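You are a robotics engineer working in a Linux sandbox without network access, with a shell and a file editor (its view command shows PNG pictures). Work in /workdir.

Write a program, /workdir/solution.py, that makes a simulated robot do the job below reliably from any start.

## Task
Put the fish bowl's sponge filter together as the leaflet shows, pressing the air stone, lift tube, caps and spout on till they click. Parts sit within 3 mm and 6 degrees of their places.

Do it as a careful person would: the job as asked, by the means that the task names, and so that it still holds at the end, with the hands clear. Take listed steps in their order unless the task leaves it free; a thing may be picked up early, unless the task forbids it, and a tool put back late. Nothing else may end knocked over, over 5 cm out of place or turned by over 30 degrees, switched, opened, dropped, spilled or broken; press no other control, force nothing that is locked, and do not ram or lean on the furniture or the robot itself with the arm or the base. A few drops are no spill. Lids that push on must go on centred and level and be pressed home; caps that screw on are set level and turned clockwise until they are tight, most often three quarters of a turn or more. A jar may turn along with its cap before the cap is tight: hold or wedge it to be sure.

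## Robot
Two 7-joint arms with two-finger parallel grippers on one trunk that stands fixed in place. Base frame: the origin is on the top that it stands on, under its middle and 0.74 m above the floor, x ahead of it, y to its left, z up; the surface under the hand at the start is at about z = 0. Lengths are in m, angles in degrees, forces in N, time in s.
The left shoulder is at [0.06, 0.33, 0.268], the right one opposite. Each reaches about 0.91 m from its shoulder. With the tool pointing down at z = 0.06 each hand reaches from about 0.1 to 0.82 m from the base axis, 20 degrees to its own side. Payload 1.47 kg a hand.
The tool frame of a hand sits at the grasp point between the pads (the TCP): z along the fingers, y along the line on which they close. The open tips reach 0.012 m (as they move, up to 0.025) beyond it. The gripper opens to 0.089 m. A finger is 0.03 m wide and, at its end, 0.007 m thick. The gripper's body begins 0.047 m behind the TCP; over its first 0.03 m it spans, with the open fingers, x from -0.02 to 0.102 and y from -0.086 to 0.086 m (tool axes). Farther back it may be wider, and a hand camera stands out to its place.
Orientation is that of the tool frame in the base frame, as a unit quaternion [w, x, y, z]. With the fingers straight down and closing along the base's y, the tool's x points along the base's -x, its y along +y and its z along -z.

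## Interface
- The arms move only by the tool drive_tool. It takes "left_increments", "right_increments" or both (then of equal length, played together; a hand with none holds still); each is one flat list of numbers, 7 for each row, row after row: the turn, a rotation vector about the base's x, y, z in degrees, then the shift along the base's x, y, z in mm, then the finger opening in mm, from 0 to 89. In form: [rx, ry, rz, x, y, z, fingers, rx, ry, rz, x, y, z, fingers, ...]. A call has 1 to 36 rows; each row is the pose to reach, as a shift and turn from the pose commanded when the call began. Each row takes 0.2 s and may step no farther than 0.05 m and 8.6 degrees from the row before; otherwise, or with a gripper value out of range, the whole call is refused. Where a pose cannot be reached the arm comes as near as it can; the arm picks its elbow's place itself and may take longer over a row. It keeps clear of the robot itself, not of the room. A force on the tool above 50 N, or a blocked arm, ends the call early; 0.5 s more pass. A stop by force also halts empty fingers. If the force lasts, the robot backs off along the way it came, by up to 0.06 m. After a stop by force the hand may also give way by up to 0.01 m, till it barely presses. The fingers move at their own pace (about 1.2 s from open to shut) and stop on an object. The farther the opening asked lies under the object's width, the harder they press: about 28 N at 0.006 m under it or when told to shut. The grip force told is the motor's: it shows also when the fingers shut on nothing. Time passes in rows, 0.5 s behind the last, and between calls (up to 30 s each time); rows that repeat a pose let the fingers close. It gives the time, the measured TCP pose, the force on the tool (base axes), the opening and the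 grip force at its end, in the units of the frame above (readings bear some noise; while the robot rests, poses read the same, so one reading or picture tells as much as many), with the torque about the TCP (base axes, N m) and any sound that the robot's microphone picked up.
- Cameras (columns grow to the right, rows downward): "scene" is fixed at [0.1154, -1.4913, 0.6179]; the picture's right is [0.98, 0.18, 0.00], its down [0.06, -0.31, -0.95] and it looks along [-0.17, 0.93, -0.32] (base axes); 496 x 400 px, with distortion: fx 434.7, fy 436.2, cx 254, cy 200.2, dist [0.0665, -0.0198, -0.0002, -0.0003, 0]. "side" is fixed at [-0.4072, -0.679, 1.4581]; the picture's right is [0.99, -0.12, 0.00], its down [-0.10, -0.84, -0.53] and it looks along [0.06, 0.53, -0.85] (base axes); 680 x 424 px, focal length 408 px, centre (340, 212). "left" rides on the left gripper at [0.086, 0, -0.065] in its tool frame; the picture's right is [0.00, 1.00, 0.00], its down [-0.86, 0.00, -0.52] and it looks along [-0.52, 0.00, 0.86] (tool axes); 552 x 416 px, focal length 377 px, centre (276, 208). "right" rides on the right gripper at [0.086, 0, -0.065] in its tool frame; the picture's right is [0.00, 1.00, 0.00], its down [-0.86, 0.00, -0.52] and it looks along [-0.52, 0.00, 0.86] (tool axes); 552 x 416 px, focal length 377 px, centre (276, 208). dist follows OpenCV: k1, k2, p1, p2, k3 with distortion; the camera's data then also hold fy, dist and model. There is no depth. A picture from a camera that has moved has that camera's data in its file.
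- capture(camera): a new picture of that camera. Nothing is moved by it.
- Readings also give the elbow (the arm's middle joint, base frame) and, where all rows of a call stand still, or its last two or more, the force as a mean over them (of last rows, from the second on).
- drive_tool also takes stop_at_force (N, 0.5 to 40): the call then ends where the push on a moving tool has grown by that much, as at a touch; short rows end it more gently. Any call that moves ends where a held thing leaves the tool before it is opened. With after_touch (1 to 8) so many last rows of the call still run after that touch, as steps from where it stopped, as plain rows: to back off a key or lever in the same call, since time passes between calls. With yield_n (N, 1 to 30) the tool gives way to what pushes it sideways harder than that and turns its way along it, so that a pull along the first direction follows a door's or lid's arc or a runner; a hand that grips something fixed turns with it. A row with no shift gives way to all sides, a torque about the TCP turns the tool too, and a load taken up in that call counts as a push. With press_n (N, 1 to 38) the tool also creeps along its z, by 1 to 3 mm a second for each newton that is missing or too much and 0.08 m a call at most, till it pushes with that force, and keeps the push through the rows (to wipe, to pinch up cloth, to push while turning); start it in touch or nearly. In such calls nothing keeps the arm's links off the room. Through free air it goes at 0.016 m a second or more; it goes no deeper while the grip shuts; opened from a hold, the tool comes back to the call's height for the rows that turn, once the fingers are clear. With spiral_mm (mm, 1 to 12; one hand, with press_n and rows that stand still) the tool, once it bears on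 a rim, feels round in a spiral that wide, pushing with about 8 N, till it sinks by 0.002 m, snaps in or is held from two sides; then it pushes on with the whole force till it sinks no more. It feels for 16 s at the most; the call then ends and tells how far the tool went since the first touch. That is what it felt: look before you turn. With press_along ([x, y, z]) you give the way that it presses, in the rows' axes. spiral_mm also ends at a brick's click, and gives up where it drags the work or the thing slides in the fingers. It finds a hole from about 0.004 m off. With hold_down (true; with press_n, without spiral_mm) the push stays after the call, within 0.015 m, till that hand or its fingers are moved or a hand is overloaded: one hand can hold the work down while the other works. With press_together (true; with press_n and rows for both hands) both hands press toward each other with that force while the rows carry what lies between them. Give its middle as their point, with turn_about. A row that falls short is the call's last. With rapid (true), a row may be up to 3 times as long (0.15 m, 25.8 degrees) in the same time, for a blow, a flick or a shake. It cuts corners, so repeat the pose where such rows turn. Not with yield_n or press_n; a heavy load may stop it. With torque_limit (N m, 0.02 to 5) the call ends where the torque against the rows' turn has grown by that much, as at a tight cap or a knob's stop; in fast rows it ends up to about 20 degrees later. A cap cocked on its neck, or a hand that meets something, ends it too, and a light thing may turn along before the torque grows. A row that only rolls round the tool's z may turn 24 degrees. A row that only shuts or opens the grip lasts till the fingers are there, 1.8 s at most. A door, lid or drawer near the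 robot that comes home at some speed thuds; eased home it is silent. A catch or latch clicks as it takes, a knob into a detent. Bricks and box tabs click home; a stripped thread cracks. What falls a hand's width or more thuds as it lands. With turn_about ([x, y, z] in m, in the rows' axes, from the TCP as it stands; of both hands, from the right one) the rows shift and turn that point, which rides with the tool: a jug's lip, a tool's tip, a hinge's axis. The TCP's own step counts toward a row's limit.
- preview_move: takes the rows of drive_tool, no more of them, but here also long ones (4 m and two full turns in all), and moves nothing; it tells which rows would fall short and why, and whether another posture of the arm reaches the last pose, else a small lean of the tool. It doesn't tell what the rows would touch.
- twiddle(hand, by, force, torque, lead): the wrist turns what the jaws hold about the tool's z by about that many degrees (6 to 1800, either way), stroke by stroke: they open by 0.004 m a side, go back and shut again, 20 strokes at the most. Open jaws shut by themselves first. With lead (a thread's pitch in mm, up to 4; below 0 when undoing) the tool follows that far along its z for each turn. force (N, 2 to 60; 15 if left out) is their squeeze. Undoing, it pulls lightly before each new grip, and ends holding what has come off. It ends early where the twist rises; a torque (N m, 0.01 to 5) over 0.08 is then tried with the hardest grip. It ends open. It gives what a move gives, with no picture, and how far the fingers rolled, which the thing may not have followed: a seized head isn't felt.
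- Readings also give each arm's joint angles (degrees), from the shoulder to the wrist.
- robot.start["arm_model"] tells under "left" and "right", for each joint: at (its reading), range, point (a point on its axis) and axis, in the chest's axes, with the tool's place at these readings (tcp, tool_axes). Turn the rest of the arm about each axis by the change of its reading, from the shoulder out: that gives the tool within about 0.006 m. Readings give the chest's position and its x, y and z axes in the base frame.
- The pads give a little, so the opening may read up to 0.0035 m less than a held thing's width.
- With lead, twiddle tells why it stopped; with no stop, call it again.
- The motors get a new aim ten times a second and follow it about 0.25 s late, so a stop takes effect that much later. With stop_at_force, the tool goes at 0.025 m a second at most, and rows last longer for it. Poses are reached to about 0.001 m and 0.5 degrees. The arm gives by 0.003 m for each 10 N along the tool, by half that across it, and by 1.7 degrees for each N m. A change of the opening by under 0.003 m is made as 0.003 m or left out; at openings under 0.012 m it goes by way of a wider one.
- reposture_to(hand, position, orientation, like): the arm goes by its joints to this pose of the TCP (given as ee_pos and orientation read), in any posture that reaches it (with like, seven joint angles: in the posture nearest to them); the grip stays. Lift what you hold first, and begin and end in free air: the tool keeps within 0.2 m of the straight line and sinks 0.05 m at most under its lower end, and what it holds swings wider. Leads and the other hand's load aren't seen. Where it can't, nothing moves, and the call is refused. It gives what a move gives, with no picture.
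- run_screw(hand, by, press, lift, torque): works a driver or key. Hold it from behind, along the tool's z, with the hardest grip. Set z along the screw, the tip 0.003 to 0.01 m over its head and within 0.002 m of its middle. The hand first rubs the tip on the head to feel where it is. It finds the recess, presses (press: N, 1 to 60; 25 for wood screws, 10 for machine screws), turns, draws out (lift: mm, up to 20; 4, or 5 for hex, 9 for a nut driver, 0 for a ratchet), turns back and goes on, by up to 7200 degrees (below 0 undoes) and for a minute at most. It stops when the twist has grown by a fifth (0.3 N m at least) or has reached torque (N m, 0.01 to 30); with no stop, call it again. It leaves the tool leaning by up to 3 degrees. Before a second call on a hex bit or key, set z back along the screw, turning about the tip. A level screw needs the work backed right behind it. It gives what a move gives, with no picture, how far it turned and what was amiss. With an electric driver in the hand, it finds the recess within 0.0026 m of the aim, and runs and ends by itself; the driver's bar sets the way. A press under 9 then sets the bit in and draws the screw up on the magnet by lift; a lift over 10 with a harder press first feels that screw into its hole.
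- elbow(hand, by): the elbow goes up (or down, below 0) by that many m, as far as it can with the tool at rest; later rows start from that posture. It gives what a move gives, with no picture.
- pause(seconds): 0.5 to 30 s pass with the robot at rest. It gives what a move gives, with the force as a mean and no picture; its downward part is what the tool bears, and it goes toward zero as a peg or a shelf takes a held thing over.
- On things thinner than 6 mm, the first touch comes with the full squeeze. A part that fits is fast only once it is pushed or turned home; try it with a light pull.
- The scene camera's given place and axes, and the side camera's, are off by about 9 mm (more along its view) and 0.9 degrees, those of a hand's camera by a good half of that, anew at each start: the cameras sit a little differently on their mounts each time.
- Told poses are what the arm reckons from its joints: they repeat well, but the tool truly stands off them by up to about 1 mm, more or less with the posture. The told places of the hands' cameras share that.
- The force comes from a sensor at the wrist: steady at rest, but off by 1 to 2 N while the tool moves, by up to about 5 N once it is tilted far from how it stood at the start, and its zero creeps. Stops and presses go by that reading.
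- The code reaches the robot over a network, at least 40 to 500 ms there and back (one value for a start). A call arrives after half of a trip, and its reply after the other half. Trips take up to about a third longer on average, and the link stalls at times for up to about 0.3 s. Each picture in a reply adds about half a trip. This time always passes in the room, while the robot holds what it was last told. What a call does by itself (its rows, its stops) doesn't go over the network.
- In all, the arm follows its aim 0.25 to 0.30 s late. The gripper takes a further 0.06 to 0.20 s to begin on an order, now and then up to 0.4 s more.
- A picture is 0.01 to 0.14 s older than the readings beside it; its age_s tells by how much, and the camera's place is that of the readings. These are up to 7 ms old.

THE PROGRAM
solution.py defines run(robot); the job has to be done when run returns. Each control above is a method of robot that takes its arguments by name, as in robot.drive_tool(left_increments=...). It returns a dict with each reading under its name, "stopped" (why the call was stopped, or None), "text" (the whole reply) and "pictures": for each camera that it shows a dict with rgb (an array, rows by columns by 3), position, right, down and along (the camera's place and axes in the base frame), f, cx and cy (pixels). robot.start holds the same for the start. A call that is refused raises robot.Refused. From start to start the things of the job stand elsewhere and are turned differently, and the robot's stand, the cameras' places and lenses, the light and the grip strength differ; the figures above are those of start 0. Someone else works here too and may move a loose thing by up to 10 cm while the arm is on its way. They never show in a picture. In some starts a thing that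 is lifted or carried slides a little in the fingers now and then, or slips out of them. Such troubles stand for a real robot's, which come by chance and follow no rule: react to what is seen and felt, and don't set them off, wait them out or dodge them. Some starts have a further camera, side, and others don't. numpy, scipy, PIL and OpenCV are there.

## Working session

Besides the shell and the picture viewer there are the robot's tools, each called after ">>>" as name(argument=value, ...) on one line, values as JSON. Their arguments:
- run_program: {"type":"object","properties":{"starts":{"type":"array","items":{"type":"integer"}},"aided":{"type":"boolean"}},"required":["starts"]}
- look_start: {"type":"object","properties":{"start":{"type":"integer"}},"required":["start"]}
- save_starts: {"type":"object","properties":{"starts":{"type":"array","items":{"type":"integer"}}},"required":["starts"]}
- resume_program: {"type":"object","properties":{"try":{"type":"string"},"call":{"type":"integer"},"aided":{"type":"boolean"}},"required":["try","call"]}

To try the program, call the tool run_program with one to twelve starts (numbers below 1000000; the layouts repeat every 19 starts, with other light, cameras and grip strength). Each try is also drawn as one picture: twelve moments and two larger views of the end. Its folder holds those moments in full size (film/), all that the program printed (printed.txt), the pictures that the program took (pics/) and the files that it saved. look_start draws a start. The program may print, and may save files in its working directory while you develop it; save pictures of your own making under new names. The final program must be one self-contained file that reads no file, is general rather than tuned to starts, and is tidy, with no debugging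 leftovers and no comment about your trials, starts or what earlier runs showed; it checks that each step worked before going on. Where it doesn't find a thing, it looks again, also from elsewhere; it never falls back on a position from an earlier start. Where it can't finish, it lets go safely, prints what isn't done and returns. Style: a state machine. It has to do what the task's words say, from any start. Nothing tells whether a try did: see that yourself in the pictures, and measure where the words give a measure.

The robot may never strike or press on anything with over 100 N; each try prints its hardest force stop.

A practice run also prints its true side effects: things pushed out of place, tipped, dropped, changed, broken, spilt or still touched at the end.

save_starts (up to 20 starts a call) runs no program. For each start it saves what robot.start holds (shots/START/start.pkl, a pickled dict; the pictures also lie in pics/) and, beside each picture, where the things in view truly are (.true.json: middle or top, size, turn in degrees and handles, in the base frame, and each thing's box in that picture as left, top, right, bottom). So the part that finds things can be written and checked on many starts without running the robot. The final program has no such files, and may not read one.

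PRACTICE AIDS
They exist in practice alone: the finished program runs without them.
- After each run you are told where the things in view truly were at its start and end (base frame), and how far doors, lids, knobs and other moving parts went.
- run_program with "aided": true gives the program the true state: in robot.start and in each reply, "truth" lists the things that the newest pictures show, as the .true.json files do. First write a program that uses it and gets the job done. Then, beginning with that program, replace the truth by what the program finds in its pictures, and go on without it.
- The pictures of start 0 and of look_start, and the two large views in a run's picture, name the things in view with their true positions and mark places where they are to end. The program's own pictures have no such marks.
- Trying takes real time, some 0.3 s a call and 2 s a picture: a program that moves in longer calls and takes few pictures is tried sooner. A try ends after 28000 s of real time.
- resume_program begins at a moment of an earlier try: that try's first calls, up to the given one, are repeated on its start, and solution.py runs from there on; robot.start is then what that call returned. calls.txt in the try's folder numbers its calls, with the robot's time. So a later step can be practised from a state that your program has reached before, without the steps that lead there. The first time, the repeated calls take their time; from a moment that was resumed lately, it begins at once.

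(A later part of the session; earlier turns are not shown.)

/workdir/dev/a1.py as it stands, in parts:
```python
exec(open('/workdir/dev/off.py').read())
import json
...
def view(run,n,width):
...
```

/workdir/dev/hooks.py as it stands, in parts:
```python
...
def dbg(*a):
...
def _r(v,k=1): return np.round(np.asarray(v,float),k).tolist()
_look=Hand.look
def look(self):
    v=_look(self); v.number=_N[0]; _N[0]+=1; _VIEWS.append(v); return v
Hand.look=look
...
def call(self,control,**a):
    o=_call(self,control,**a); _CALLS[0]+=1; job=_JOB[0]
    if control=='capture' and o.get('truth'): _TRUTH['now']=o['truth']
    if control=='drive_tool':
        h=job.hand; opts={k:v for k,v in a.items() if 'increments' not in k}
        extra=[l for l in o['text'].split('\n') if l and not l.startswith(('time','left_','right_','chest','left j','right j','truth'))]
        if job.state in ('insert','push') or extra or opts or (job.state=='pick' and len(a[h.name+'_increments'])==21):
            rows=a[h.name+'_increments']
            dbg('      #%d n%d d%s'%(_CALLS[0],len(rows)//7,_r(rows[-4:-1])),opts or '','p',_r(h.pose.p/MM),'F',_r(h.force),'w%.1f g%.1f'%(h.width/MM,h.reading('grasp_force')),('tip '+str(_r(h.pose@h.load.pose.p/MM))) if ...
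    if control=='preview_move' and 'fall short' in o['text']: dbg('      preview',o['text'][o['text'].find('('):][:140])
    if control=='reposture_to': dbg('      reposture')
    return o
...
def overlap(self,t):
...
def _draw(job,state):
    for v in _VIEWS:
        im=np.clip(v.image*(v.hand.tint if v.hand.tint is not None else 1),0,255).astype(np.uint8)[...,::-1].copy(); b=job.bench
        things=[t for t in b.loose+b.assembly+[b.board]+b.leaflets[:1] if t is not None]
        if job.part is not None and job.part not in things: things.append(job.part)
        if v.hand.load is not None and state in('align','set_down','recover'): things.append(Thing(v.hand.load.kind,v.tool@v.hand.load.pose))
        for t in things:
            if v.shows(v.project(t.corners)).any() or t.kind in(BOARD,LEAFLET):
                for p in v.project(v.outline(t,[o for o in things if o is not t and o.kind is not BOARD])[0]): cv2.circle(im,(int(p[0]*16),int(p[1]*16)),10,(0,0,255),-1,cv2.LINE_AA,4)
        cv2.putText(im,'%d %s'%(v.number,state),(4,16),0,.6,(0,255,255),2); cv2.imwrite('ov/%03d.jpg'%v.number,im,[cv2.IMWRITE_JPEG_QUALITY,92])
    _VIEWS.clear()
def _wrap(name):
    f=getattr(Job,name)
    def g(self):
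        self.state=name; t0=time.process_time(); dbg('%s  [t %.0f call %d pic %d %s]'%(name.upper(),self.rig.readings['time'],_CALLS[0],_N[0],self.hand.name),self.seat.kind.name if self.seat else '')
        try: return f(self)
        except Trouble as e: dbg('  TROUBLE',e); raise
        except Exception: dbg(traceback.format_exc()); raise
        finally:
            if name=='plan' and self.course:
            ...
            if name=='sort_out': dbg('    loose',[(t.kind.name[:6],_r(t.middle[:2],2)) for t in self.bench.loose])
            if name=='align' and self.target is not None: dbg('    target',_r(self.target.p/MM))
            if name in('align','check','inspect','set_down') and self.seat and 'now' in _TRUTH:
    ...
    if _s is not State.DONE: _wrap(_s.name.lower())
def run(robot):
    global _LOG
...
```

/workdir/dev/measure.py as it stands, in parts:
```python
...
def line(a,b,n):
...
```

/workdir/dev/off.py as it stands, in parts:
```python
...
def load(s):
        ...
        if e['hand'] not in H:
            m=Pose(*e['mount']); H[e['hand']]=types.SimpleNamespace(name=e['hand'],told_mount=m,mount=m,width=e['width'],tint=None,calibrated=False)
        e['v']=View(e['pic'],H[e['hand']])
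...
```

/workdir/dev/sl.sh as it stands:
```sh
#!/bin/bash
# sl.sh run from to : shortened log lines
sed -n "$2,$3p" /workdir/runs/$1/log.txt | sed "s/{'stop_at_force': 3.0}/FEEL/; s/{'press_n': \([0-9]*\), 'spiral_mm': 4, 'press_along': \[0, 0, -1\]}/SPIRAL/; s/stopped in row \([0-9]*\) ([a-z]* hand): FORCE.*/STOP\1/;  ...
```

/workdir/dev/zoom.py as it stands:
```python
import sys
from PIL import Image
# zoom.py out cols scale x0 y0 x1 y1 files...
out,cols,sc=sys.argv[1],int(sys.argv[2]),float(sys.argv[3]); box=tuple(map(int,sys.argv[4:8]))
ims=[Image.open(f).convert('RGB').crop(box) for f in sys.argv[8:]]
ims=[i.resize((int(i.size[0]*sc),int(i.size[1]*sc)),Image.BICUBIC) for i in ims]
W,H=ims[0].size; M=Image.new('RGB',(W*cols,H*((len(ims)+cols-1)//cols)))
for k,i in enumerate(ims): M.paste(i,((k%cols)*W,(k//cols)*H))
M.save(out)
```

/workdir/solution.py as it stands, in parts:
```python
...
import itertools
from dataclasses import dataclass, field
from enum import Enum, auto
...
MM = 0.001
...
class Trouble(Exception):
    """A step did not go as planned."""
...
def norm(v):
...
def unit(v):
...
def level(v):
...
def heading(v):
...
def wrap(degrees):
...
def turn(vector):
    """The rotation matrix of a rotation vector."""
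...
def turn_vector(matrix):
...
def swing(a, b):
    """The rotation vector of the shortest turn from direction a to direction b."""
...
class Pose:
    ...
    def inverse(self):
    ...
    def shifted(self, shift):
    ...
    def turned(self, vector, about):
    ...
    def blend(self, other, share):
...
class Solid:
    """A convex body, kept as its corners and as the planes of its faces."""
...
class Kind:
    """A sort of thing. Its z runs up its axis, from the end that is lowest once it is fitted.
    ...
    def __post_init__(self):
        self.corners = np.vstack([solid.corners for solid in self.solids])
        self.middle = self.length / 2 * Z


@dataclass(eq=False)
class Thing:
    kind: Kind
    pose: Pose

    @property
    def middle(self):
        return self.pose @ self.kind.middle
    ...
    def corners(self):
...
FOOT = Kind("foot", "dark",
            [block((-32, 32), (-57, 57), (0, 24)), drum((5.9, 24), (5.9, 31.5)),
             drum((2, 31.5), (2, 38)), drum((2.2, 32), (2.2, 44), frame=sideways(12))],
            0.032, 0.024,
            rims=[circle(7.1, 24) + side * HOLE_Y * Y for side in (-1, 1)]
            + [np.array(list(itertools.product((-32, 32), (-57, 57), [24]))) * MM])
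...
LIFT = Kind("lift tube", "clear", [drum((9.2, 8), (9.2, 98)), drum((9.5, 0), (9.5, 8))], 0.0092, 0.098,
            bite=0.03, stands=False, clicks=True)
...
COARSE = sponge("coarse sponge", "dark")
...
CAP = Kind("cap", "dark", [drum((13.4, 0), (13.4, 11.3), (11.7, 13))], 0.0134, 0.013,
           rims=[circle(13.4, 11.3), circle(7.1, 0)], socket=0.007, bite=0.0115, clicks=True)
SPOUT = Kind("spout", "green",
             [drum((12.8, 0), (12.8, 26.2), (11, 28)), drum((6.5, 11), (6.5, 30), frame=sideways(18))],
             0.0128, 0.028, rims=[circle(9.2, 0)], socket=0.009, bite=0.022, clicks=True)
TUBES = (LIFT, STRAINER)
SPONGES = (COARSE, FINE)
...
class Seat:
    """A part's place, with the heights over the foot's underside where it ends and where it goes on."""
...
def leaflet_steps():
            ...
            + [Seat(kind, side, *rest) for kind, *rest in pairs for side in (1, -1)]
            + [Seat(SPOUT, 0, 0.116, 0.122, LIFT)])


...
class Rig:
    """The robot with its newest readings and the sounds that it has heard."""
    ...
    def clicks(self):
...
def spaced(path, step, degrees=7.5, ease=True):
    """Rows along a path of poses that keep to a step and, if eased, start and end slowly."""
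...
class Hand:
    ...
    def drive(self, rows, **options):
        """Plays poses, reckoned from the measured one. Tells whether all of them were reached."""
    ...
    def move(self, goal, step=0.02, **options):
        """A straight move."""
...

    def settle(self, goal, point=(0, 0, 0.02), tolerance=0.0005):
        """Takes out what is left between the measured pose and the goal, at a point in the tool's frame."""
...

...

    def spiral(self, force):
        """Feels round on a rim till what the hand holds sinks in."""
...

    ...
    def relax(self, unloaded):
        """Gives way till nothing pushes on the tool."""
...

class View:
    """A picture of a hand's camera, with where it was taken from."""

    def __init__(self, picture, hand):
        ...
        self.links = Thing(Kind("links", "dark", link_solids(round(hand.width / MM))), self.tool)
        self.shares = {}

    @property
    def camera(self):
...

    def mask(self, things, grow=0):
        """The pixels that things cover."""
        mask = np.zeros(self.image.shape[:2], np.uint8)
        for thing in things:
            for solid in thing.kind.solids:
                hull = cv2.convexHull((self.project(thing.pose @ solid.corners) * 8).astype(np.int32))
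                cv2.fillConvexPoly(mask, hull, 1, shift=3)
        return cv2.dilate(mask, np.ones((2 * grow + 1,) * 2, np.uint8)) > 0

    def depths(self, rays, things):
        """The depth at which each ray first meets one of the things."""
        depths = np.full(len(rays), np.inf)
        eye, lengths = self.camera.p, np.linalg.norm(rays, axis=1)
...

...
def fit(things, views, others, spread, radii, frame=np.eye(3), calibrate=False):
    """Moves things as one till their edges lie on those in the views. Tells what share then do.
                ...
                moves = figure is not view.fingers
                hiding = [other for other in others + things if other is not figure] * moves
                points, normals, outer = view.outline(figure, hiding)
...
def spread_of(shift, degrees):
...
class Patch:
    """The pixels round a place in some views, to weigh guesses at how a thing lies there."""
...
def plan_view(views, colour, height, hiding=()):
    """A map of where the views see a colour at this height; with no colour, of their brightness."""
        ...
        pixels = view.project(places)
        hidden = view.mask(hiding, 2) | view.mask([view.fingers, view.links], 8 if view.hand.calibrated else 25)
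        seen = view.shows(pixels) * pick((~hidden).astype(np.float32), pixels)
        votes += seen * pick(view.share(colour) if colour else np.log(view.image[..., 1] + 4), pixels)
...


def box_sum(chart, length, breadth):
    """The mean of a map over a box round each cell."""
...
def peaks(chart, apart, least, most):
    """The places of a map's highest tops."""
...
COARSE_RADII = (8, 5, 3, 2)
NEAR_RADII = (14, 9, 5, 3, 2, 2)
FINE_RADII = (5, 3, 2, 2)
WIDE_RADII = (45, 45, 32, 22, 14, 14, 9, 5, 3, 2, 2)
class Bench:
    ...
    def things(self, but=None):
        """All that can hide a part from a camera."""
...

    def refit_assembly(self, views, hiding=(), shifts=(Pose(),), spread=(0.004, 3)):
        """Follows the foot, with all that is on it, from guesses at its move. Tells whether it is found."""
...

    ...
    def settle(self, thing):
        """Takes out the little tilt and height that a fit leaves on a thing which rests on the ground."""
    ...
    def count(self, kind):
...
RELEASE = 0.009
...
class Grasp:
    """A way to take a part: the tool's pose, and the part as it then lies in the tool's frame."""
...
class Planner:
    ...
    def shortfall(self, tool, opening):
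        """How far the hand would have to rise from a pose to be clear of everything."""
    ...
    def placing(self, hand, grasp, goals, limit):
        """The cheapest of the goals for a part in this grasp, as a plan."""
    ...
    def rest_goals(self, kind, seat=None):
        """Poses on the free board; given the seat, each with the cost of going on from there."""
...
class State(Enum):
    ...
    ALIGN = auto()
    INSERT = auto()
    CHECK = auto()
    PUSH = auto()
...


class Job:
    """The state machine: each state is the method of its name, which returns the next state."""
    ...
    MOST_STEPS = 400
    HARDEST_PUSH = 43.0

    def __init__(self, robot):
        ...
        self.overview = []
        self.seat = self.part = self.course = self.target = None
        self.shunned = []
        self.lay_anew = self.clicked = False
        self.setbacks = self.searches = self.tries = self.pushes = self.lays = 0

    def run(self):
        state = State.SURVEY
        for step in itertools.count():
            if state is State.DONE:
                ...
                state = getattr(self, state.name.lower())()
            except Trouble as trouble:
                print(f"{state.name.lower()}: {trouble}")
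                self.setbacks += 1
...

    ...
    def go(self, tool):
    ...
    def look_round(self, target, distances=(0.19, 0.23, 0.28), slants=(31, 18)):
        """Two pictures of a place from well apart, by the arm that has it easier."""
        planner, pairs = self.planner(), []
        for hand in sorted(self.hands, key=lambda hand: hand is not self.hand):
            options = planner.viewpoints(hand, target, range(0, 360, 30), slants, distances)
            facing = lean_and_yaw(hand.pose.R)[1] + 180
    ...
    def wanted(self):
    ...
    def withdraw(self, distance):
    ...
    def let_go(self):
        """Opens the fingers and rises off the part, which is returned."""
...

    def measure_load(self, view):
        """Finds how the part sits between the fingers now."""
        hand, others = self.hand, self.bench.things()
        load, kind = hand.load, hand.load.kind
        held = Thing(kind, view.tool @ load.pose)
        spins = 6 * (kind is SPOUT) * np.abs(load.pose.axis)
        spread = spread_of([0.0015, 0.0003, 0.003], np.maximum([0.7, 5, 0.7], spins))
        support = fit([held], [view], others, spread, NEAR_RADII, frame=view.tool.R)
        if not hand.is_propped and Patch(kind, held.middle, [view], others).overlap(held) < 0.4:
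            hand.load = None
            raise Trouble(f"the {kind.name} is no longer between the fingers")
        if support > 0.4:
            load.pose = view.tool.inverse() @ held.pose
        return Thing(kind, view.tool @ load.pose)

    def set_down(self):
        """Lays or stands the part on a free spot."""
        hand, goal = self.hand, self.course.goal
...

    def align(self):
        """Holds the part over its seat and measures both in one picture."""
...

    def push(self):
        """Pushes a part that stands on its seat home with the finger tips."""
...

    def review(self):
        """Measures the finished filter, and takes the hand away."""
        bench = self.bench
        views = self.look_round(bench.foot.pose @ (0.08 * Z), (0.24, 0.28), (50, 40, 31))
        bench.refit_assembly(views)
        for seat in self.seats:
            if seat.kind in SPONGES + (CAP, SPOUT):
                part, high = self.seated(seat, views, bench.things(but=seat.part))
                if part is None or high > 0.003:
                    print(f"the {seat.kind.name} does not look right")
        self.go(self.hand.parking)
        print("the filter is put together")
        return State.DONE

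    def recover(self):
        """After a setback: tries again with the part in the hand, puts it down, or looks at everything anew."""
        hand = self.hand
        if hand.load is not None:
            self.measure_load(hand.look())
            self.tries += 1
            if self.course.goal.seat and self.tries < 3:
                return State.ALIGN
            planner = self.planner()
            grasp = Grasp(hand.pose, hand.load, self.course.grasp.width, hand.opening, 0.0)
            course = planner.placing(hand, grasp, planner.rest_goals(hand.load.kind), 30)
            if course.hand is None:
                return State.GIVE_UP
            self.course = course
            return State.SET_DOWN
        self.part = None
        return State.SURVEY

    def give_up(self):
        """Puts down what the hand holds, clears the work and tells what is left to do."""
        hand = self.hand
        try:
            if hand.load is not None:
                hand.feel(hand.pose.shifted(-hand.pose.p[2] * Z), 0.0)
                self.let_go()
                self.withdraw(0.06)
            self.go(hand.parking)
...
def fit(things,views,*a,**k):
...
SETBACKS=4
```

```bash
cd /workdir && n=$(grep -n "^INSPECT.*spout" runs/020_start1/log.txt | cut -d: -f1); dev/sl.sh 020_start1 $((n+43)) $((n+64)) 150 | grep -v overlap; python3 dev/zoom.py pics/a.png 4 1.7 150 40 400 416 runs/020_start1/ov/082.jpg runs/020_start1/ov/087.jpg runs/020_start1/ov/088.jpg runs/020_start1/ov/089.jpg
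```

```text
#555 n2 d[-0.6,-0.5,-1.5]  p [386.7,-26.4,155.8] F [-0.4,1.1,26.3] w26.0 g26.8 tip [380.9,-26.6,127.8]  
#556 n2 d[-0.4,-0.1,-1.5]  p [386.7,-26.5,154.6] F [-1.3,0.4,28.1] w26.0 g26.4 tip [380.9,-26.8,126.6] snap heard: snap
#557 n2 d[3.7,3.5,11.4]  p [386.8,-26.3,154.6] F [-0.6,-0.8,11.2] w26.0 g27.5 tip [380.7,-26.7,126.6]  
#558 n2 d[1.5,1.3,4.7]  p [387.0,-26.0,154.7] F [-0.5,-0.7,3.7] w26.0 g26.4 tip [380.8,-26.5,126.8]  
#559 n2 d[0.6,0.4,1.7]  p [386.9,-25.4,155.2] F [-0.3,0.7,0.5] w26.0 g26.8 tip [380.6,-26.0,127.3]  
#560 n3 d[0.0,0.0,0.0]  p [386.7,-26.3,154.5] F [-0.5,0.2,-0.5] w34.8 g0.1 tip [380.2,-27.2,126.6]  
#561 n9 d[-0.0,1.4,52.0]  p [386.5,-24.5,206.6] F [-0.5,0.3,-0.6] w34.8 g0.0   
CHECK  [t 1151 call 561 pic 89 right] spout
fit foot 11 v [89] sup 0.83 d [3.0,-0.5,-0.7] r [0.0,0.0,6.0]
fit spout 1 v [89] sup 0.89 d [-0.2,-0.3,-0.3] r [0.1,0.9,-4.3]
truth [([374.0,-27.0,137.0],0,-89.0)]
CHOOSE  [t 1151 call 562 pic 90 right] spout
REVIEW  [t 1151 call 562 pic 90 right] spout
fit foot 12 v [90,91] sup 0.73 d [-1.0,0.1,-0.3] r [0.0,-0.0,0.1]
fit coarse sponge 1 v [90,91] sup 0.81 d [-0.2,0.5,-0.4] r [0.9,0.4,-0.0]
fit coarse sponge 1 v [90,91] sup 0.53 d [-0.3,0.4,-1.3] r [0.7,0.5,-0.0]
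fit coarse sponge 1 v [90,91] sup 0.63 d [0.2,0.3,-2.8] r [1.0,1.1,-0.0]
fit coarse sponge 1 v [90,91] sup 0.42 d [-0.2,0.0,-1.6] r [1.3,0.5,-0.0]
```

View /workdir/pics/a.png

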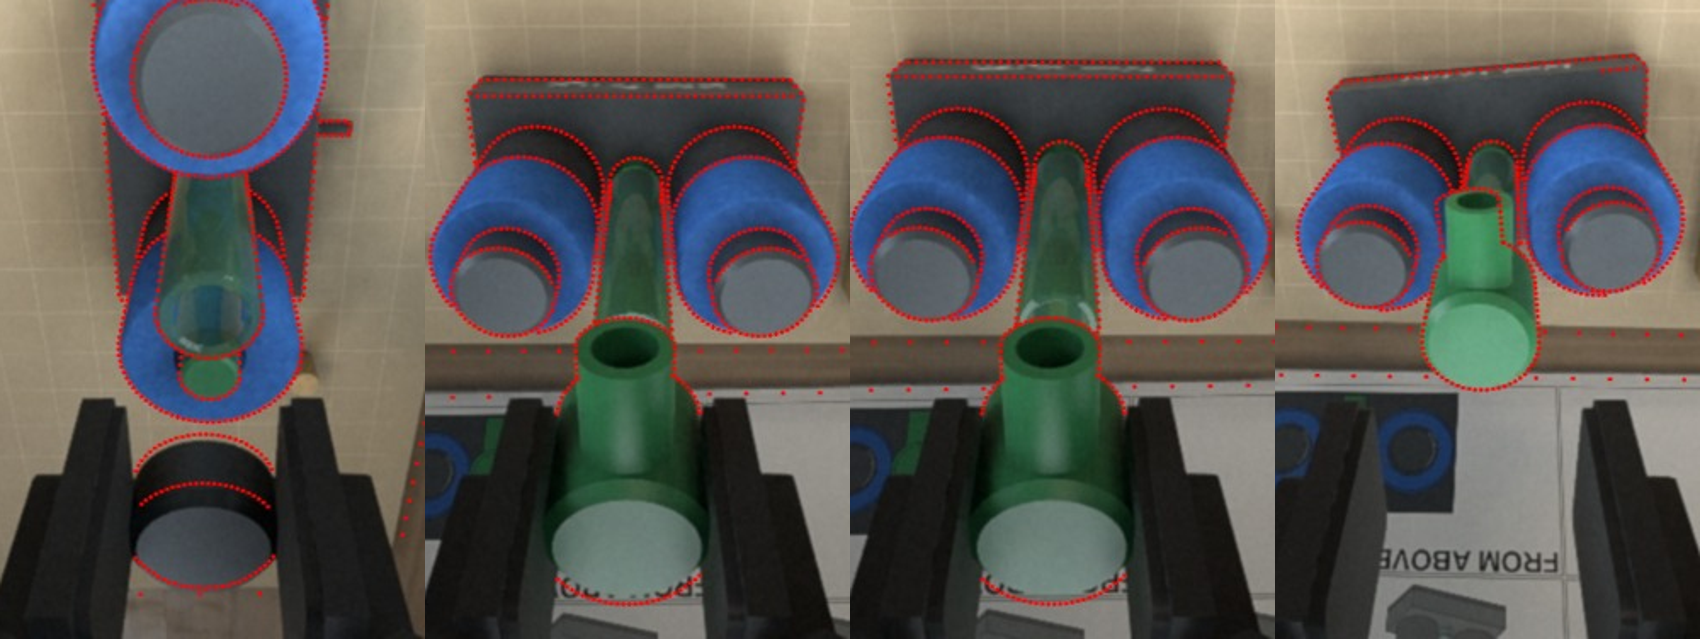

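```bash
cd /workdir && ls -l --time-style=full-iso runs/020_start*/log.txt runs/020_start1/ov/000.jpg runs/020_start1/solution.py solution.py | awk '{print $7,$9}'; grep -A1 "^ALIGN.*sponge" runs/020_start[13]/log.txt | grep -v "^--" | cut -c1-130; grep -B3 "^ALIGN.*sponge" runs/020_start[13]/log.txt | grep " n3 " | cut -c1-130;  python3 - <<'E'
exec(open('/workdir/dev/a1.py').read())
def squashed(kind,sx,sy):
    S=np.array([sx,sy,1])
    return Kind(kind.name,kind.colour,[Solid(s.corners*S) for s in kind.solids],kind.radius,kind.length,[r*S for r in kind.rims])
for run,n,w,held,ln in (('020_start3',51,.0348,[1.5,0,24.6],10),('020_start3',56,.0344,[-12,0,24.8],0),('020_start1',45,.034,[1.5,0,24.6],10)):
    v=view(run,n,w); R=v.tool.R; res=[]
    zl=R.T@Z; ax=np.c_[np.cross(Y,unit(zl*[1,0,1])),Y,unit(zl*[1,0,1])]
    for sx in (.95,1,1.05,1.1,1.15,1.2):
        for sy in (.72,.76,.8,.84):
            k=squashed(COARSE,sx,sy); t=Thing(k,v.tool@Pose(np.array(held)*MM-ax@k.middle,ax)); m=t.middle
            s=fit([t],[v],[],spread_of([.002,.0005,.0005],[.7,3,.7]),NEAR_RADII,frame=R); res.append((round(s,2),sx,sy,(R.T@(t.middle-m)/MM).round(1).tolist()))
    print(run,n,sorted(res)[::-1][:4])
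E
```

```text
05:08:39.485099843 runs/020_start1/log.txt
04:45:32.927843095 runs/020_start1/ov/000.jpg
04:45:16.705554022 runs/020_start1/solution.py
04:58:42.122330965 runs/020_start2/log.txt
05:20:57.090771170 runs/020_start3/log.txt
04:44:59.998063806 solution.py
runs/020_start1/log.txt:ALIGN  [t 608 call 289 pic 45 left] coarse sponge
runs/020_start1/log.txt-    fit coarse sponge 1 v [45] sup 0.35 d [-0.5, -0.1, 2.8] r [-0.1, -1.5, 0.0]
runs/020_start1/log.txt:ALIGN  [t 676 call 318 pic 50 right] coarse sponge
runs/020_start1/log.txt-    fit coarse sponge 1 v [50] sup 0.28 d [-2.4, 0.1, 0.9] r [0.2, -6.8, 0.0]
runs/020_start1/log.txt:ALIGN  [t 740 call 349 pic 55 right] fine sponge
runs/020_start1/log.txt-    fit fine sponge 1 v [55] sup 0.40 d [-0.8, 0.1, 2.3] r [0.4, -7.3, -0.0]
runs/020_start1/log.txt:ALIGN  [t 815 call 382 pic 60 left] fine sponge
runs/020_start1/log.txt-    fit fine sponge 1 v [60] sup 0.45 d [0.9, -0.1, 1.7] r [-0.1, 1.0, 0.1]
runs/020_start3/log.txt:ALIGN  [t 582 call 336 pic 51 right] coarse sponge
runs/020_start3/log.txt-    fit coarse sponge 1 v [51] sup 0.38 d [-2.7, 0.2, 0.8] r [0.0, -2.0, 0.0]
runs/020_start3/log.txt:ALIGN  [t 635 call 368 pic 56 right] coarse sponge
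runs/020_start3/log.txt-    fit coarse sponge 1 v [56] sup 0.47 d [-5.0, 0.0, 3.2] r [0.2, -0.4, 0.0]
runs/020_start3/log.txt:ALIGN  [t 720 call 391 pic 59 right] coarse sponge
runs/020_start3/log.txt-    fit coarse sponge 1 v [59] sup 0.19 d [-1.1, -0.3, 1.7] r [-0.8, 3.8, -0.0]
runs/020_start3/log.txt:ALIGN  [t 822 call 419 pic 61 right] coarse sponge
runs/020_start3/log.txt-    fit coarse sponge 1 v [61] sup 0.26 d [-2.4, -0.2, 4.1] r [-0.3, 3.5, 0.0]
runs/020_start3/log.txt:ALIGN  [t 960 call 467 pic 67 right] coarse sponge
runs/020_start3/log.txt-    fit coarse sponge 1 v [67] sup 0.45 d [-1.9, 0.0, 1.6] r [-0.0, -2.7, 0.0]
runs/020_start3/log.txt:ALIGN  [t 1035 call 503 pic 72 left] fine sponge
runs/020_start3/log.txt-    fit fine sponge 1 v [72] sup 0.52 d [-3.0, 0.2, 2.0] r [-0.2, 1.7, 0.1]
runs/020_start3/log.txt:ALIGN  [t 1083 call 530 pic 77 left] fine sponge
runs/020_start3/log.txt-    fit fine sponge 1 v [77] sup 0.51 d [-1.6, -0.2, -1.0] r [0.2, 2.2, -0.0]
runs/020_start1/log.txt-      #288 n3 d[0.0, 0.0, 0.0]  p [341.1, 194.8, 48.7] F [-0.9, 1.0, 3.8] w34.8 g4.8   
runs/020_start1/log.txt-      #317 n3 d[0.0, 0.0, 0.0]  p [266.4, 209.0, 49.2] F [0.0, 0.5, 0.0] w34.5 g4.5   
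runs/020_start1/log.txt-      #348 n3 d[0.0, 0.0, 0.0]  p [446.8, -186.3, 50.2] F [-0.8, 0.5, 2.0] w34.8 g5.5   
runs/020_start1/log.txt-      #381 n3 d[0.0, 0.0, 0.0]  p [233.1, -266.0, 46.6] F [-0.3, 0.4, 1.6] w34.5 g4.4   
runs/020_start3/log.txt-      #335 n3 d[0.0, 0.0, 0.0]  p [201.6, 184.2, 49.2] F [0.2, -0.8, 2.2] w34.8 g4.2   
runs/020_start3/log.txt-      #367 n3 d[0.0, 0.0, 0.0]  p [368.1, 238.1, 49.7] F [0.6, 0.2, 1.5] w34.4 g4.6   
runs/020_start3/log.txt-      #466 n3 d[0.0, 0.0, 0.0]  p [198.5, 93.9, 47.5] F [0.2, -0.3, 2.0] w35.2 g3.9   
runs/020_start3/log.txt-      #502 n3 d[0.0, 0.0, 0.0]  p [130.9, -55.1, 45.2] F [1.4, -0.1, 3.2] w35.2 g4.5   
runs/020_start3/log.txt-      #529 n3 d[0.0, 0.0, 0.0]  p [310.8, -306.6, 45.3] F [1.3, -0.3, 2.9] w34.0 g3.4   
020_start3 51 [(0.81, 1.05, 0.76, [-1.8, -0.1, -0.1]), (0.81, 1, 0.8, [-2.9, -0.0, 2.0]), (0.81, 0.95, 0.76, [-0.4, -0.1, -0.2]), (0.75, 1.1, 0.76, [-2.7, -0.0, 0.4])]
020_start3 56 [(0.79, 1, 0.8, [-2.0, 0.0, 1.5]), (0.74, 0.95, 0.76, [1.0, -0.0, -0.5]), (0.69, 0.95, 0.8, [-0.5, -0.1, 0.8]), (0.67, 1.1, 0.84, [-4.1, -0.1, 1.2])]
020_start1 45 [(0.85, 1, 0.8, [1.7, -0.1, 0.9]), (0.81, 0.95, 0.76, [4.1, 0.1, -1.4]), (0.78, 1.15, 0.8, [-0.6, -0.1, 1.7]), (0.75, 1.05, 0.76, [2.2, -0.1, -0.8])]
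```

```bash
cd /workdir && cat > dev/ed.py <<'E'
def sub(f,a,b,n=1):
    f='/workdir/'+f; s=open(f).read(); assert s.count(a)>=1,(f,a); assert n==0 or s.count(a)==1,('many',f,a); open(f,'w').write(s.replace(a,b))
def cut(f,a,b,new):
    """replace from the start of a up to the start of b"""
    f='/workdir/'+f; s=open(f).read(); i=s.index(a); j=s.index(b,i) if b else len(s); open(f,'w').write(s[:i]+new+s[j:])
G,M,V,B,P,J=['src/p%s.py'%n for n in('0_geometry','1_motion','2_vision','3_bench','4_plan','5_job')]
H='dev/hooks.py'
E
python3 - <<'E'
exec(open('/workdir/dev/ed.py').read())
sub(G,'import dataclass, field','import dataclass, field, replace')
sub(G,'''        self.middle = self.length / 2 * Z
''','''        self.middle = self.length / 2 * Z

    def pinched(self, width):
        """The shape between fingers that close along its y; sponges give."""
        if self not in SPONGES:
            return self
        scale = [1, min(1, (width + MM) / (2 * self.radius)), 1]
        return replace(self, solids=[Solid(solid.corners * scale) for solid in self.solids],
                       rims=[rim * scale for rim in self.rims])
''')
sub(G,'Seat(SPOUT, 0, 0.116, 0.122, LIFT)','Seat(SPOUT, 0, 0.114, 0.122, LIFT)')
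# views know the load
sub(V,'''        self.shares = {}

''','''        self.carried = [Thing(load.kind.pinched(hand.width), self.tool @ load.pose) for load in [hand.load] if load]
        self.shares = {}

''')
cut(V,'    def mask(self, things','    def depths(self','''    def mask(self, things, grow=0):
        """The pixels that things cover."""
        mask, back = np.zeros(self.image.shape[:2], np.uint8), self.camera.inverse()
        for thing in things:
            for solid in thing.kind.solids:
                points = cut_off(back @ thing.pose @ solid.corners, 0.02)
                if len(points):
                    pixels = points[:, :2] / points[:, 2:] * self.focal + self.centre
                    cv2.fillConvexPoly(mask, cv2.convexHull((pixels * 8).astype(np.int32)), 1, shift=3)
        return cv2.dilate(mask, np.ones((2 * grow + 1,) * 2, np.uint8)) > 0

''')
sub(V,'''class View:''','''def cut_off(corners, least):
    """Points that span the part of a convex body that lies beyond a least z."""
    kept, lost = corners[corners[:, 2] >= least], corners[corners[:, 2] < least]
    spans = lost[None] - kept[:, None]
    crossings = kept[:, None] + spans * (least - kept[:, None, 2:]) / spans[..., 2:]
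    return np.vstack([kept, crossings.reshape(-1, 3)])


class View:''')
sub(V,'for other in others + things if other is not figure] * moves','for other in others + things + view.carried if other is not figure] * moves')
sub(V,'''        hidden = view.mask(hiding, 2) | view.mask([view.fingers, view.links], 8 if view.hand.calibrated else 25)
''','''        hand = [view.fingers, view.links] + view.carried
        hidden = view.mask(hiding, 2) | view.mask(hand, 8 if view.hand.calibrated else 25)
''')
# bench
cut(B,'    def refit_assembly','    def settle(self','''    def refit_assembly(self, views, hiding=(), shifts=(Pose(),)):
        """Follows the foot, with all that is on it, from guesses at its move. Tells whether it is found."""
        best, found = 0.0, []
        for shift, (reach, turns, radii) in itertools.product(shifts, ((0.004, 3, NEAR_RADII), (0.02, 15, WIDE_RADII))):
            moved = [Thing(thing.kind, shift @ thing.pose) for thing in self.assembly]
            support = fit(moved, views, self.surroundings + list(hiding),
                          spread_of([reach, reach, 0.001], [0, 0, turns]), radii)
            if support > best:
                best, found = support, moved
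            if best > 0.7:
                break
        if best < 0.45:
            return False
        for thing, new in zip(self.assembly, found):
            thing.pose = new.pose
        return True

    def find_assembly(self, views):
        """Finds the foot with all that is on it, also after it has been moved."""
        if self.refit_assembly(views):
            return
        centre = level(self.foot.pose.p)
        places = peaks(box_sum(plan_view(views, "dark", 0.025), 0.06, 0.08), 0.03, 0.3, 12)
        shifts = [Pose(place - centre).turned(yaw * Z, place) for place in places
                  if norm(place - centre) < 0.15 for yaw in (0, -20, 20, -40, 40, -60, 60)]
        if not self.refit_assembly(views, shifts=shifts):
            raise Trouble("the filter is not to be seen")

''')
# motion
cut(M,'    def settle(self, goal','    def spiral(self','''    def settle(self, goal, point=(0, 0, 0.02), tolerance=(0.0005, 0.0005, 0.0007)):
        """Takes out what is left between the measured pose and the goal, at a point in the tool's frame."""
        for _ in range(3):
            pose = self.pose
            miss, askew = goal @ point - pose @ point, norm(turn_vector(goal.R @ pose.R.T)) > 1.0
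            if norm(miss / tolerance) < 1 and not askew:
                return
            end = goal if askew else pose.shifted(miss)
            self.drive(spaced([pose, end], 0.005, ease=False) + [end])

    def feel(self, goal, slow_end, force=3.0):
        """Goes straight to a pose, slowly over the last stretch. Tells whether it got there untouched."""
        start = self.pose
        brake = start.blend(goal, max(0.0, 1 - slow_end / max(norm(goal.p - start.p), 1e-6)))
        rows = spaced([start, brake], 0.004, 2, ease=False) + spaced([brake, goal], 0.001, 1, ease=False)
        return self.drive(rows, stop_at_force=force)

    def sink(self, way, slow_end, force):
        return self.feel(self.pose.shifted(-way * Z), slow_end, force)

''')
# job
sub(J,'''    INSERT = auto()
''','''    THREAD = auto()
    TRUE_UP = auto()
    PRESS = auto()
''')
sub(J,'''            except Trouble as trouble:
                print(f"{state.name.lower()}: {trouble}")''','''            except Exception as trouble:
                print(f"{state.name.lower()}: {trouble}")''')
sub(J,'''        for hand in sorted(self.hands, key=lambda hand: hand is not self.hand):
''','''        for hand in [self.hand] + [hand for hand in self.hands if hand is not self.hand and not self.hand.load]:
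''')
cut(J,'    def measure_load(self','    def set_down(self','''    def measure_load(self, view):
        """Finds how the part sits between the fingers now; it may have slid."""
        hand, others, held = self.hand, self.bench.things(), view.carried[0]
        kind, gripped, results = hand.load.kind, held.pose, []
        spins = 6 * (kind is SPOUT) * np.abs(hand.load.pose.axis)
        for slide, pivot, doubt, radii in ((0.0003, 1, 0.0, NEAR_RADII), (0.004, 8, 0.15, WIDE_RADII[2:])):
            held.pose = gripped
            spread = spread_of([0.003, 0.0003, slide], np.maximum([0.5, pivot, 0.5], spins))
            results.append((fit([held], [view], others, spread, radii, frame=view.tool.R) - doubt, held.pose))
        support, pose = max(results, key=lambda result: result[0])
        held.pose = pose if support > 0.35 else gripped
        if not hand.is_propped and Patch(held.kind, held.middle, [view], others).overlap(held) < 0.4:
            hand.load = None
            raise Trouble(f"the {kind.name} is no longer between the fingers")
        hand.load.pose = view.tool.inverse() @ held.pose

''')
cut(J,'    def align(self):','    def push(self):','''    def measure_seat(self):
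        """Measures the held part and its seat in one picture."""
        bench, seat, view = self.bench, self.seat, self.hand.look()
        self.measure_load(view)
        if not bench.refit_assembly([view]):
            raise Trouble("the filter is not where it was")
        self.target = seat.pose(bench.foot)
        if seat.kind is not SPOUT:
            held = view.carried[0].pose
            self.target.R = turn(swing(held.axis, Z)) @ held.R
        if seat.goes_on is not FOOT:
            tube = next(other.part for other in self.seats if other.kind is seat.goes_on and other.side == seat.side)
            seen = Thing(tube.kind, tube.pose)
            fit([seen], [view], bench.things(but=tube), spread_of(0.0003, [0.6, 0.6, 0]), FINE_RADII)
            self.target = self.target.shifted(level(seen.pose @ (tube.kind.length * Z) - self.target.p))

    def over_seat(self, height, aside=np.zeros(3)):
        """The tool's pose that holds the part this high over its place."""
        return self.target.shifted(height * Z + aside) @ self.hand.load.pose.inverse()

    def way_left(self):
        """How high the held part is over its place."""
        return (self.hand.pose @ self.hand.load.pose.p)[2] - self.target.p[2]

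    def back_off(self):
        self.hand.move(self.hand.pose.shifted((self.seat.depth + 0.01 - self.way_left()) * Z), 0.004)
        raise Trouble(f"the {self.seat.kind.name} does not go on")

    def align(self):
        """Holds the part over its seat till a picture shows the two in line."""
        hand, hover = self.hand, self.seat.hover
        self.target = Pose(self.seat.pose(self.bench.foot).p, self.course.goal.pose.R)
        self.go(self.over_seat(hover))
        for _ in range(3):
            self.measure_seat()
            tool = self.over_seat(hover)
            if norm(tool.p - hand.pose.p) < 0.005 and norm(turn_vector(tool.R @ hand.pose.R.T)) < 4:
                break
            hand.settle(tool, tolerance=0.002)
        return State.THREAD

    def thread(self):
        """Gets the part started on its seat: by light tries round the measured place, else in a spiral."""
        hand, seat = self.hand, self.seat
        if not hand.feel(self.over_seat(seat.depth + 0.004), 0.0, 5):
            hand.move(hand.pose.shifted(0.003 * Z))
        self.unloaded, self.clicks = hand.force, self.rig.clicks()
        frame = turn(heading(hand.pose.R[:, 0]) * Z)
        for offset in self.TRIES:
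            hand.settle(self.over_seat(seat.depth + 0.003, frame[:, :2] @ offset * MM), hand.load.pose.p,
                        (0.0004, 0.0004, 0.0015))
            for _ in range(1 + (seat.kind in SPONGES)):
                hand.sink(self.way_left() - seat.depth + 0.006, 0.01, 6)
            if self.is_threaded():
                break
            hand.move(hand.pose.shifted(0.003 * Z), 0.002)
        else:
            hand.settle(self.over_seat(seat.depth + 0.003), hand.load.pose.p)
            hand.spiral(9)
            hand.relax(self.unloaded)
            if not self.is_threaded():
                self.back_off()
        return State.TRUE_UP if seat.kind is SPOUT and self.rig.clicks() == self.clicks else State.PRESS

    def is_threaded(self):
        return self.way_left() < self.seat.depth - 0.0028 or self.rig.clicks() > self.clicks

    def true_up(self):
        """Turns the spout on its tube till the nozzle points away from the air inlet."""
        hand = self.hand
        hand.relax(self.unloaded)
        for _ in range(2):
            self.measure_seat()
            spout = hand.pose @ hand.load.pose
            error = wrap(heading(self.target.R[:, 0]) - heading(spout.R[:, 0]))
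            if abs(error) < 1.5:
                break
            hand.move(hand.pose.turned(error * Z, spout.p))
        return State.PRESS

    def press(self):
        """Leads the part down to its place, presses it till it clicks if it is one that does, and lets go."""
        hand, kind = self.hand, self.seat.kind
        fall = self.planner().shortfall(self.over_seat(0), self.course.grasp.width + RELEASE) * (kind in SPONGES)
        for attempt in range(3):
            hand.sink(self.way_left() - (fall or -0.003), 0.007, 5)
            if self.way_left() < fall + 0.0035 or self.rig.clicks() > self.clicks:
                break
            if attempt == 1 and kind in TUBES:
                hand.spiral(9)
            hand.relax(self.unloaded)
        if kind.clicks and self.way_left() < 0.006 and self.rig.clicks() == self.clicks:
            hand.press(self.way_left() + 0.005, self.HARDEST_PUSH, self.unloaded)
        hand.relax(self.unloaded)
        self.clicked = self.rig.clicks() > self.clicks
        if not self.clicked and self.way_left() > (self.seat.depth - 0.015 if kind in SPONGES else 0.004):
            self.back_off()
        self.let_go()
        self.pushes = 0
        self.withdraw(0.03 + kind.bite)
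        return State.CHECK

    def seated(self, seat, views, others):
        """The part as the views show it at its seat, with how far it stands too high; None if it isn't there."""
        home = seat.pose(self.bench.foot)
        spread = spread_of([0.0005, 0.0005, 0.003], [2, 2, 8 * (seat.kind is SPOUT)])
        best, found = 0.2, None
        for high in np.arange(0, seat.depth + 0.002, 0.008):
            part = Thing(seat.kind, home.shifted(high * Z))
            support = fit([part], views, others, spread, COARSE_RADII)
            worth = support * Patch(seat.kind, part.middle, views, others).overlap(part) - 0.1 * (high > 0)
            if worth > best:
                best, found = worth, part
            if best > 0.6:
                break
        return found, found.pose.p[2] - home.p[2] if found else 0.0

    def check(self):
        """Looks whether the part sits in its place."""
        bench, seat = self.bench, self.seat
        views = [self.hand.look()]
        bench.refit_assembly(views, [Thing(seat.kind, seat.pose(bench.foot))])
        part, high = self.seated(seat, views, bench.things())
        if part is None or high > 0.002:
            views = self.look_round(seat.pose(bench.foot) @ seat.kind.middle, slants=(45, 31))
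            bench.refit_assembly(views, [Thing(seat.kind, seat.pose(bench.foot))])
            part, high = self.seated(seat, views, bench.things())
        if part is None:
            raise Trouble(f"the {seat.kind.name} is not in its place")
        self.part = part
        if (high > 0.0025 or (seat.kind.clicks and not self.clicked)) and self.pushes < 2:
            return State.PUSH
        part.pose = seat.pose(bench.foot)
        seat.part, self.part = part, None
        bench.fitted.append(part)
        print(f"{seat.kind.name} fitted")
        return State.CHOOSE

''')
sub(J,'''    HARDEST_PUSH = 43.0
''','''    HARDEST_PUSH = 46.0
    TRIES = [(0, 0), (1, 0), (-1, 0), (0.5, 0.9), (-0.5, -0.9), (0.5, -0.9), (-0.5, 0.9), (2, 0), (-2, 0)]
''')
sub(J,'''        self.seat = self.part = self.course = self.target = None
''','''        self.seat = self.part = self.course = self.target = self.unloaded = None
''')
sub(J,'self.pushes = self.lays = 0','self.pushes = self.lays = self.clicks = 0')
cut(J,'    def review(self):','def run(robot)','''    def review(self):
        """Looks at the finished filter's top parts, which sit right only if all under them do."""
        bench = self.bench
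        views = self.look_round(bench.foot.pose @ (0.08 * Z), (0.24, 0.28), (50, 40, 31))
        bench.refit_assembly(views)
        for seat in self.seats:
            if seat.kind in (CAP, SPOUT) and self.seated(seat, views, bench.things(but=seat.part))[0] is None:
                bench.fitted.remove(seat.part)
                seat.part = None
                raise Trouble(f"the {seat.kind.name} is no longer in its place")
        self.go(self.hand.parking)
        print("the filter is put together")
        return State.DONE

    def plan_to_put_away(self):
        hand, planner = self.hand, self.planner()
        grasp = Grasp(hand.pose, hand.load, self.course.grasp.width, hand.opening, 0.0)
        course = planner.placing(hand, grasp, planner.rest_goals(hand.load.kind), 30)
        if course.hand is None:
            raise Trouble(f"there is no room to put the {hand.load.kind.name} down")
        self.course = course

    def recover(self):
        """After a setback: tries again with the part in the hand, puts it down, or looks at everything anew."""
        hand, bench = self.hand, self.bench
        self.part = None
        if hand.load is None:
            return State.SURVEY
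        self.measure_load(hand.look())
        self.tries += 1
        if self.course.goal.seat and self.tries < 4:
            if not bench.refit_assembly([hand.look()]):
                bench.find_assembly(self.look_round(bench.foot.middle, (0.3, 0.34)))
            return State.ALIGN
        self.plan_to_put_away()
        return State.SET_DOWN

    def give_up(self):
        """Puts down what the hand holds, clears the work and tells what is left to do."""
        hand = self.hand

        def put_away():
            self.plan_to_put_away()
            self.set_down()

        def lower_here():
            hand.sink(hand.pose.p[2], 0.0, 3)
            self.let_go()
            self.withdraw(0.06)

        for step in (put_away, lower_here, None):
            try:
                if step is None:
                    self.go(hand.parking)
                elif hand.load is not None:
                    step()
            except Exception as trouble:
                print(trouble)
        print("not done:", ", ".join(kind.name for kind in self.wanted()) or "the last check")
        return State.DONE


''')
# hooks
sub(H,"job.state in ('insert','push')","job.state in ('thread','press','true_up','push')")
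sub(H,"job.state=='insert'","job.state in('thread','press')")
sub(H,"if v.hand.load is not None and state in('align','set_down','recover'): things.append(Thing(v.hand.load.kind,v.tool@v.hand.load.pose))","things+=v.carried")
sub(H,"v=_look(self); v.number=_N[0];","v=_look(self); v.number=_N[0]; pickle.dump(dict(n=v.number,hand=self.name,width=self.width,truth=_TRUTH.get('now'),calls=_CALLS[0],state=_JOB[0].state),open('views.pk','ab'));")
sub(H,"        try: return f(self)\n","        if name not in('choose','plan'): open('states/%04d_%s.pk'%(_CALLS[0],name),'wb').write(_snap(self))\n        try: return f(self)\n")
sub(H,"def _wrap(name):",'''import io, zlib, base64
class _P(pickle.Pickler):
    def persistent_id(s,o):
        if isinstance(o,View): return 'None'
        if isinstance(o,Rig): return 'RIG'
        if isinstance(o,(type,Kind)):
            for k,v in list(globals().items()):
                if v is o and (isinstance(o,Kind) or o.__module__==__name__): return k
class _U(pickle.Unpickler):
    def persistent_load(s,k): return None if k=='None' else s.rig if k=='RIG' else globals()[k]
def _snap(job):
    if job.bench.ground is not None: job.bench.ground.charts={}
    b=io.BytesIO(); _P(b).dump(dict(job.__dict__,overview=[],_n=_N[0],_c=_CALLS[0],_sounds=job.rig.sounds,_readings={k:v for k,v in job.rig.readings.items() if k not in('pictures','truth','text')})); return zlib.compress(b.getvalue())
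def restore(blob,robot):
    job=Job.__new__(Job); rig=Rig.__new__(Rig); rig.robot=robot; u=_U(io.BytesIO(zlib.decompress(blob))); u.rig=rig; job.__dict__.update(u.load())
    rig.sounds=job._sounds; rig.readings=job._readings; _N[0]=job._n; _CALLS[0]=job._c; _JOB[0]=job; return job
def _wrap(name):''')
cut(H,'def run(robot):',None,'''RESUME=None
def run(robot):
    global _LOG
    _LOG=open('log.txt','w'); os.makedirs('ov',exist_ok=True); os.makedirs('states',exist_ok=True); _N[0]=_CALLS[0]=0
    if RESUME: job=restore(base64.b64decode(RESUME),robot); first=State[job.state.upper()]; job.setbacks=0
    else: job=Job(robot); _JOB[0]=job; job.state=''; first=State.SURVEY
    job.MOST_SETBACKS=int(SETBACKS); job.run(first); dbg('END t %.0f calls %d pics %d setbacks %d cpu %.0f'%(job.rig.readings['time'],_CALLS[0],_N[0],job.setbacks,time.process_time()))
''')
sub(J,'''    def run(self):
        state = State.SURVEY
''','''    def run(self, state=State.SURVEY):
''')
sub(H,"if name=='align' and self.target is not None: dbg('    target',_r(self.target.p/MM))","if name=='align' and self.target is not None and self.hand.load: dbg('    target',_r(self.target.p/MM),'held mid',_r(self.hand.pose@self.hand.load.middle/MM))")
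sub('dev/off.py',"tint=None,calibrated=False)","tint=None,calibrated=False,load=None)")
E
cat > dev/build.sh <<'E'
#!/bin/bash
# build.sh [setbacks [snapshot]] -> development build ; build.sh final -> clean build
cd /workdir
if [ "$1" = final ]; then cat src/p[0-9]_*.py > solution.py; else (cat src/p[0-9]_*.py dev/hooks.py; echo "SETBACKS=${1:-25}"; [ -n "$2" ] && echo "RESUME='$(base64 -w0 $2)'") > solution.py; fi
python3 -c "import ast;ast.parse(open('solution.py').read())" && wc -l solution.py; python3 -m pyflakes solution.py 2>/dev/null | head
E
dev/build.sh 6; python3 dev/p1.py 1 2>&1 | tail -20; cat dev/p1.py
```

```text
2190 solution.py
start 1
Traceback (most recent call last):
  File "/workdir/dev/p1.py", line 22, in <module>
    if len(sys.argv)==2 or p.cost>2 or act is hands[1]: print('  %-14s %s t%3.0f %s %s cost %.1f g%.1f w%.0f+%.0f lean %.0f/%.0f yaw %.0f/%.0f fall %.0f %.1fs'%(seat.kind.name,part.middle[:2].round(2),part.tilt,p.hand.name[0],'SEAT' if p.goal.is_seat else 'rest%s%d'%(p.goal.pose.p[:2].round(2),angle(p.goal.pose.axis,Z)),p.cost,g.cost,g.width/MM,(g.opening-g.width)/MM,lean(g.tool),lean(tl),lean_and_yaw(g.tool.R)[1],lean_and_yaw(tl.R)[1],p.fall/MM,time.time()-t0),flush=True)
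                                                                                                                                                                                                                                            ^^^^^^^^^^^^^^
AttributeError: 'Goal' object has no attribute 'is_seat'
# offline planner check
exec(open('/workdir/dev/v2.py').read().split("if __name__")[0])
st=pickle.load(open(sorted(glob.glob('/workdir/shots/*/start.pkl'))[0],'rb'))
for s in map(int,sys.argv[1:]) if sys.argv[1:] else STARTS:
    L,H,b=cached(s); rig=Rig(types.SimpleNamespace(start=st)); hands=[Hand(rig,'right'),Hand(rig,'left')]; b.sorted_out=True
    for g in b.loose:
        es=[e for e in L if e['tag'] not in('survey','foot') and NAMES[e['tag'].rsplit(' ',1)[0]] is g.kind and norm(level(e['v'].camera@[0,0,.19]-g.middle))<.05]
        es=[e for e in es if e['hand']==es[-1]['hand']]
        if es:
            vs=[e['v'] for e in es]; g.pose=locate(g.kind,g.middle,vs[:2],b.things(g),b.ground,NEAR_RADII,[g])[0].pose
            if g.kind is STONE and (hollowness(g,vs) or .2)<(hollowness(g.flipped(),vs) or .2): g.pose=g.flipped().pose
        if g.kind in SPONGES+(CAP,) and g.tilt>90: g.pose=g.flipped().pose
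        b.settle(g)
    act=hands[0]; print('start',s)
    for seat in leaflet_steps():
        part=min([t for t in b.loose if t.kind is seat.kind],key=lambda t:norm(t.middle-seat.pose(b.foot).p))
        for k in range(3):
            t0=time.time()
            try: p=Planner(b,hands,act,part).plan(seat)
            except Trouble as e: print('   FAIL',e,part.middle.round(3),round(part.tilt)); break
            g=p.grasp; tl=p.goal.pose@g.held.pose.inverse(); act=p.hand
            if len(sys.argv)==2 or p.cost>2 or act is hands[1]: print('  %-14s %s t%3.0f %s %s cost %.1f g%.1f w%.0f+%.0f lean %.0f/%.0f yaw %.0f/%.0f fall %.0f %.1fs'%(seat.kind.name,part.middle[:2].round(2),part.tilt,p.hand.name[0],'SEAT' if p.goal.is_seat else 'rest%s%d'%(p.goal.pose.p[:2].round(2),angle(p.goal.pose.axis,Z)),p.cost,g.cost,g.width/MM,(g.opening-g.width)/MM,lean(g.tool),lean(tl),lean_and_yaw(g.tool.R)[1],lean_and_yaw(tl.R)[1],p.fall/MM,time.time()-t0),flush=True)
            part.pose=p.goal.pose
            if p.goal.is_seat: break
        b.loose.remove(part); part.pose=seat.pose(b.foot); b.fitted.append(part)
```

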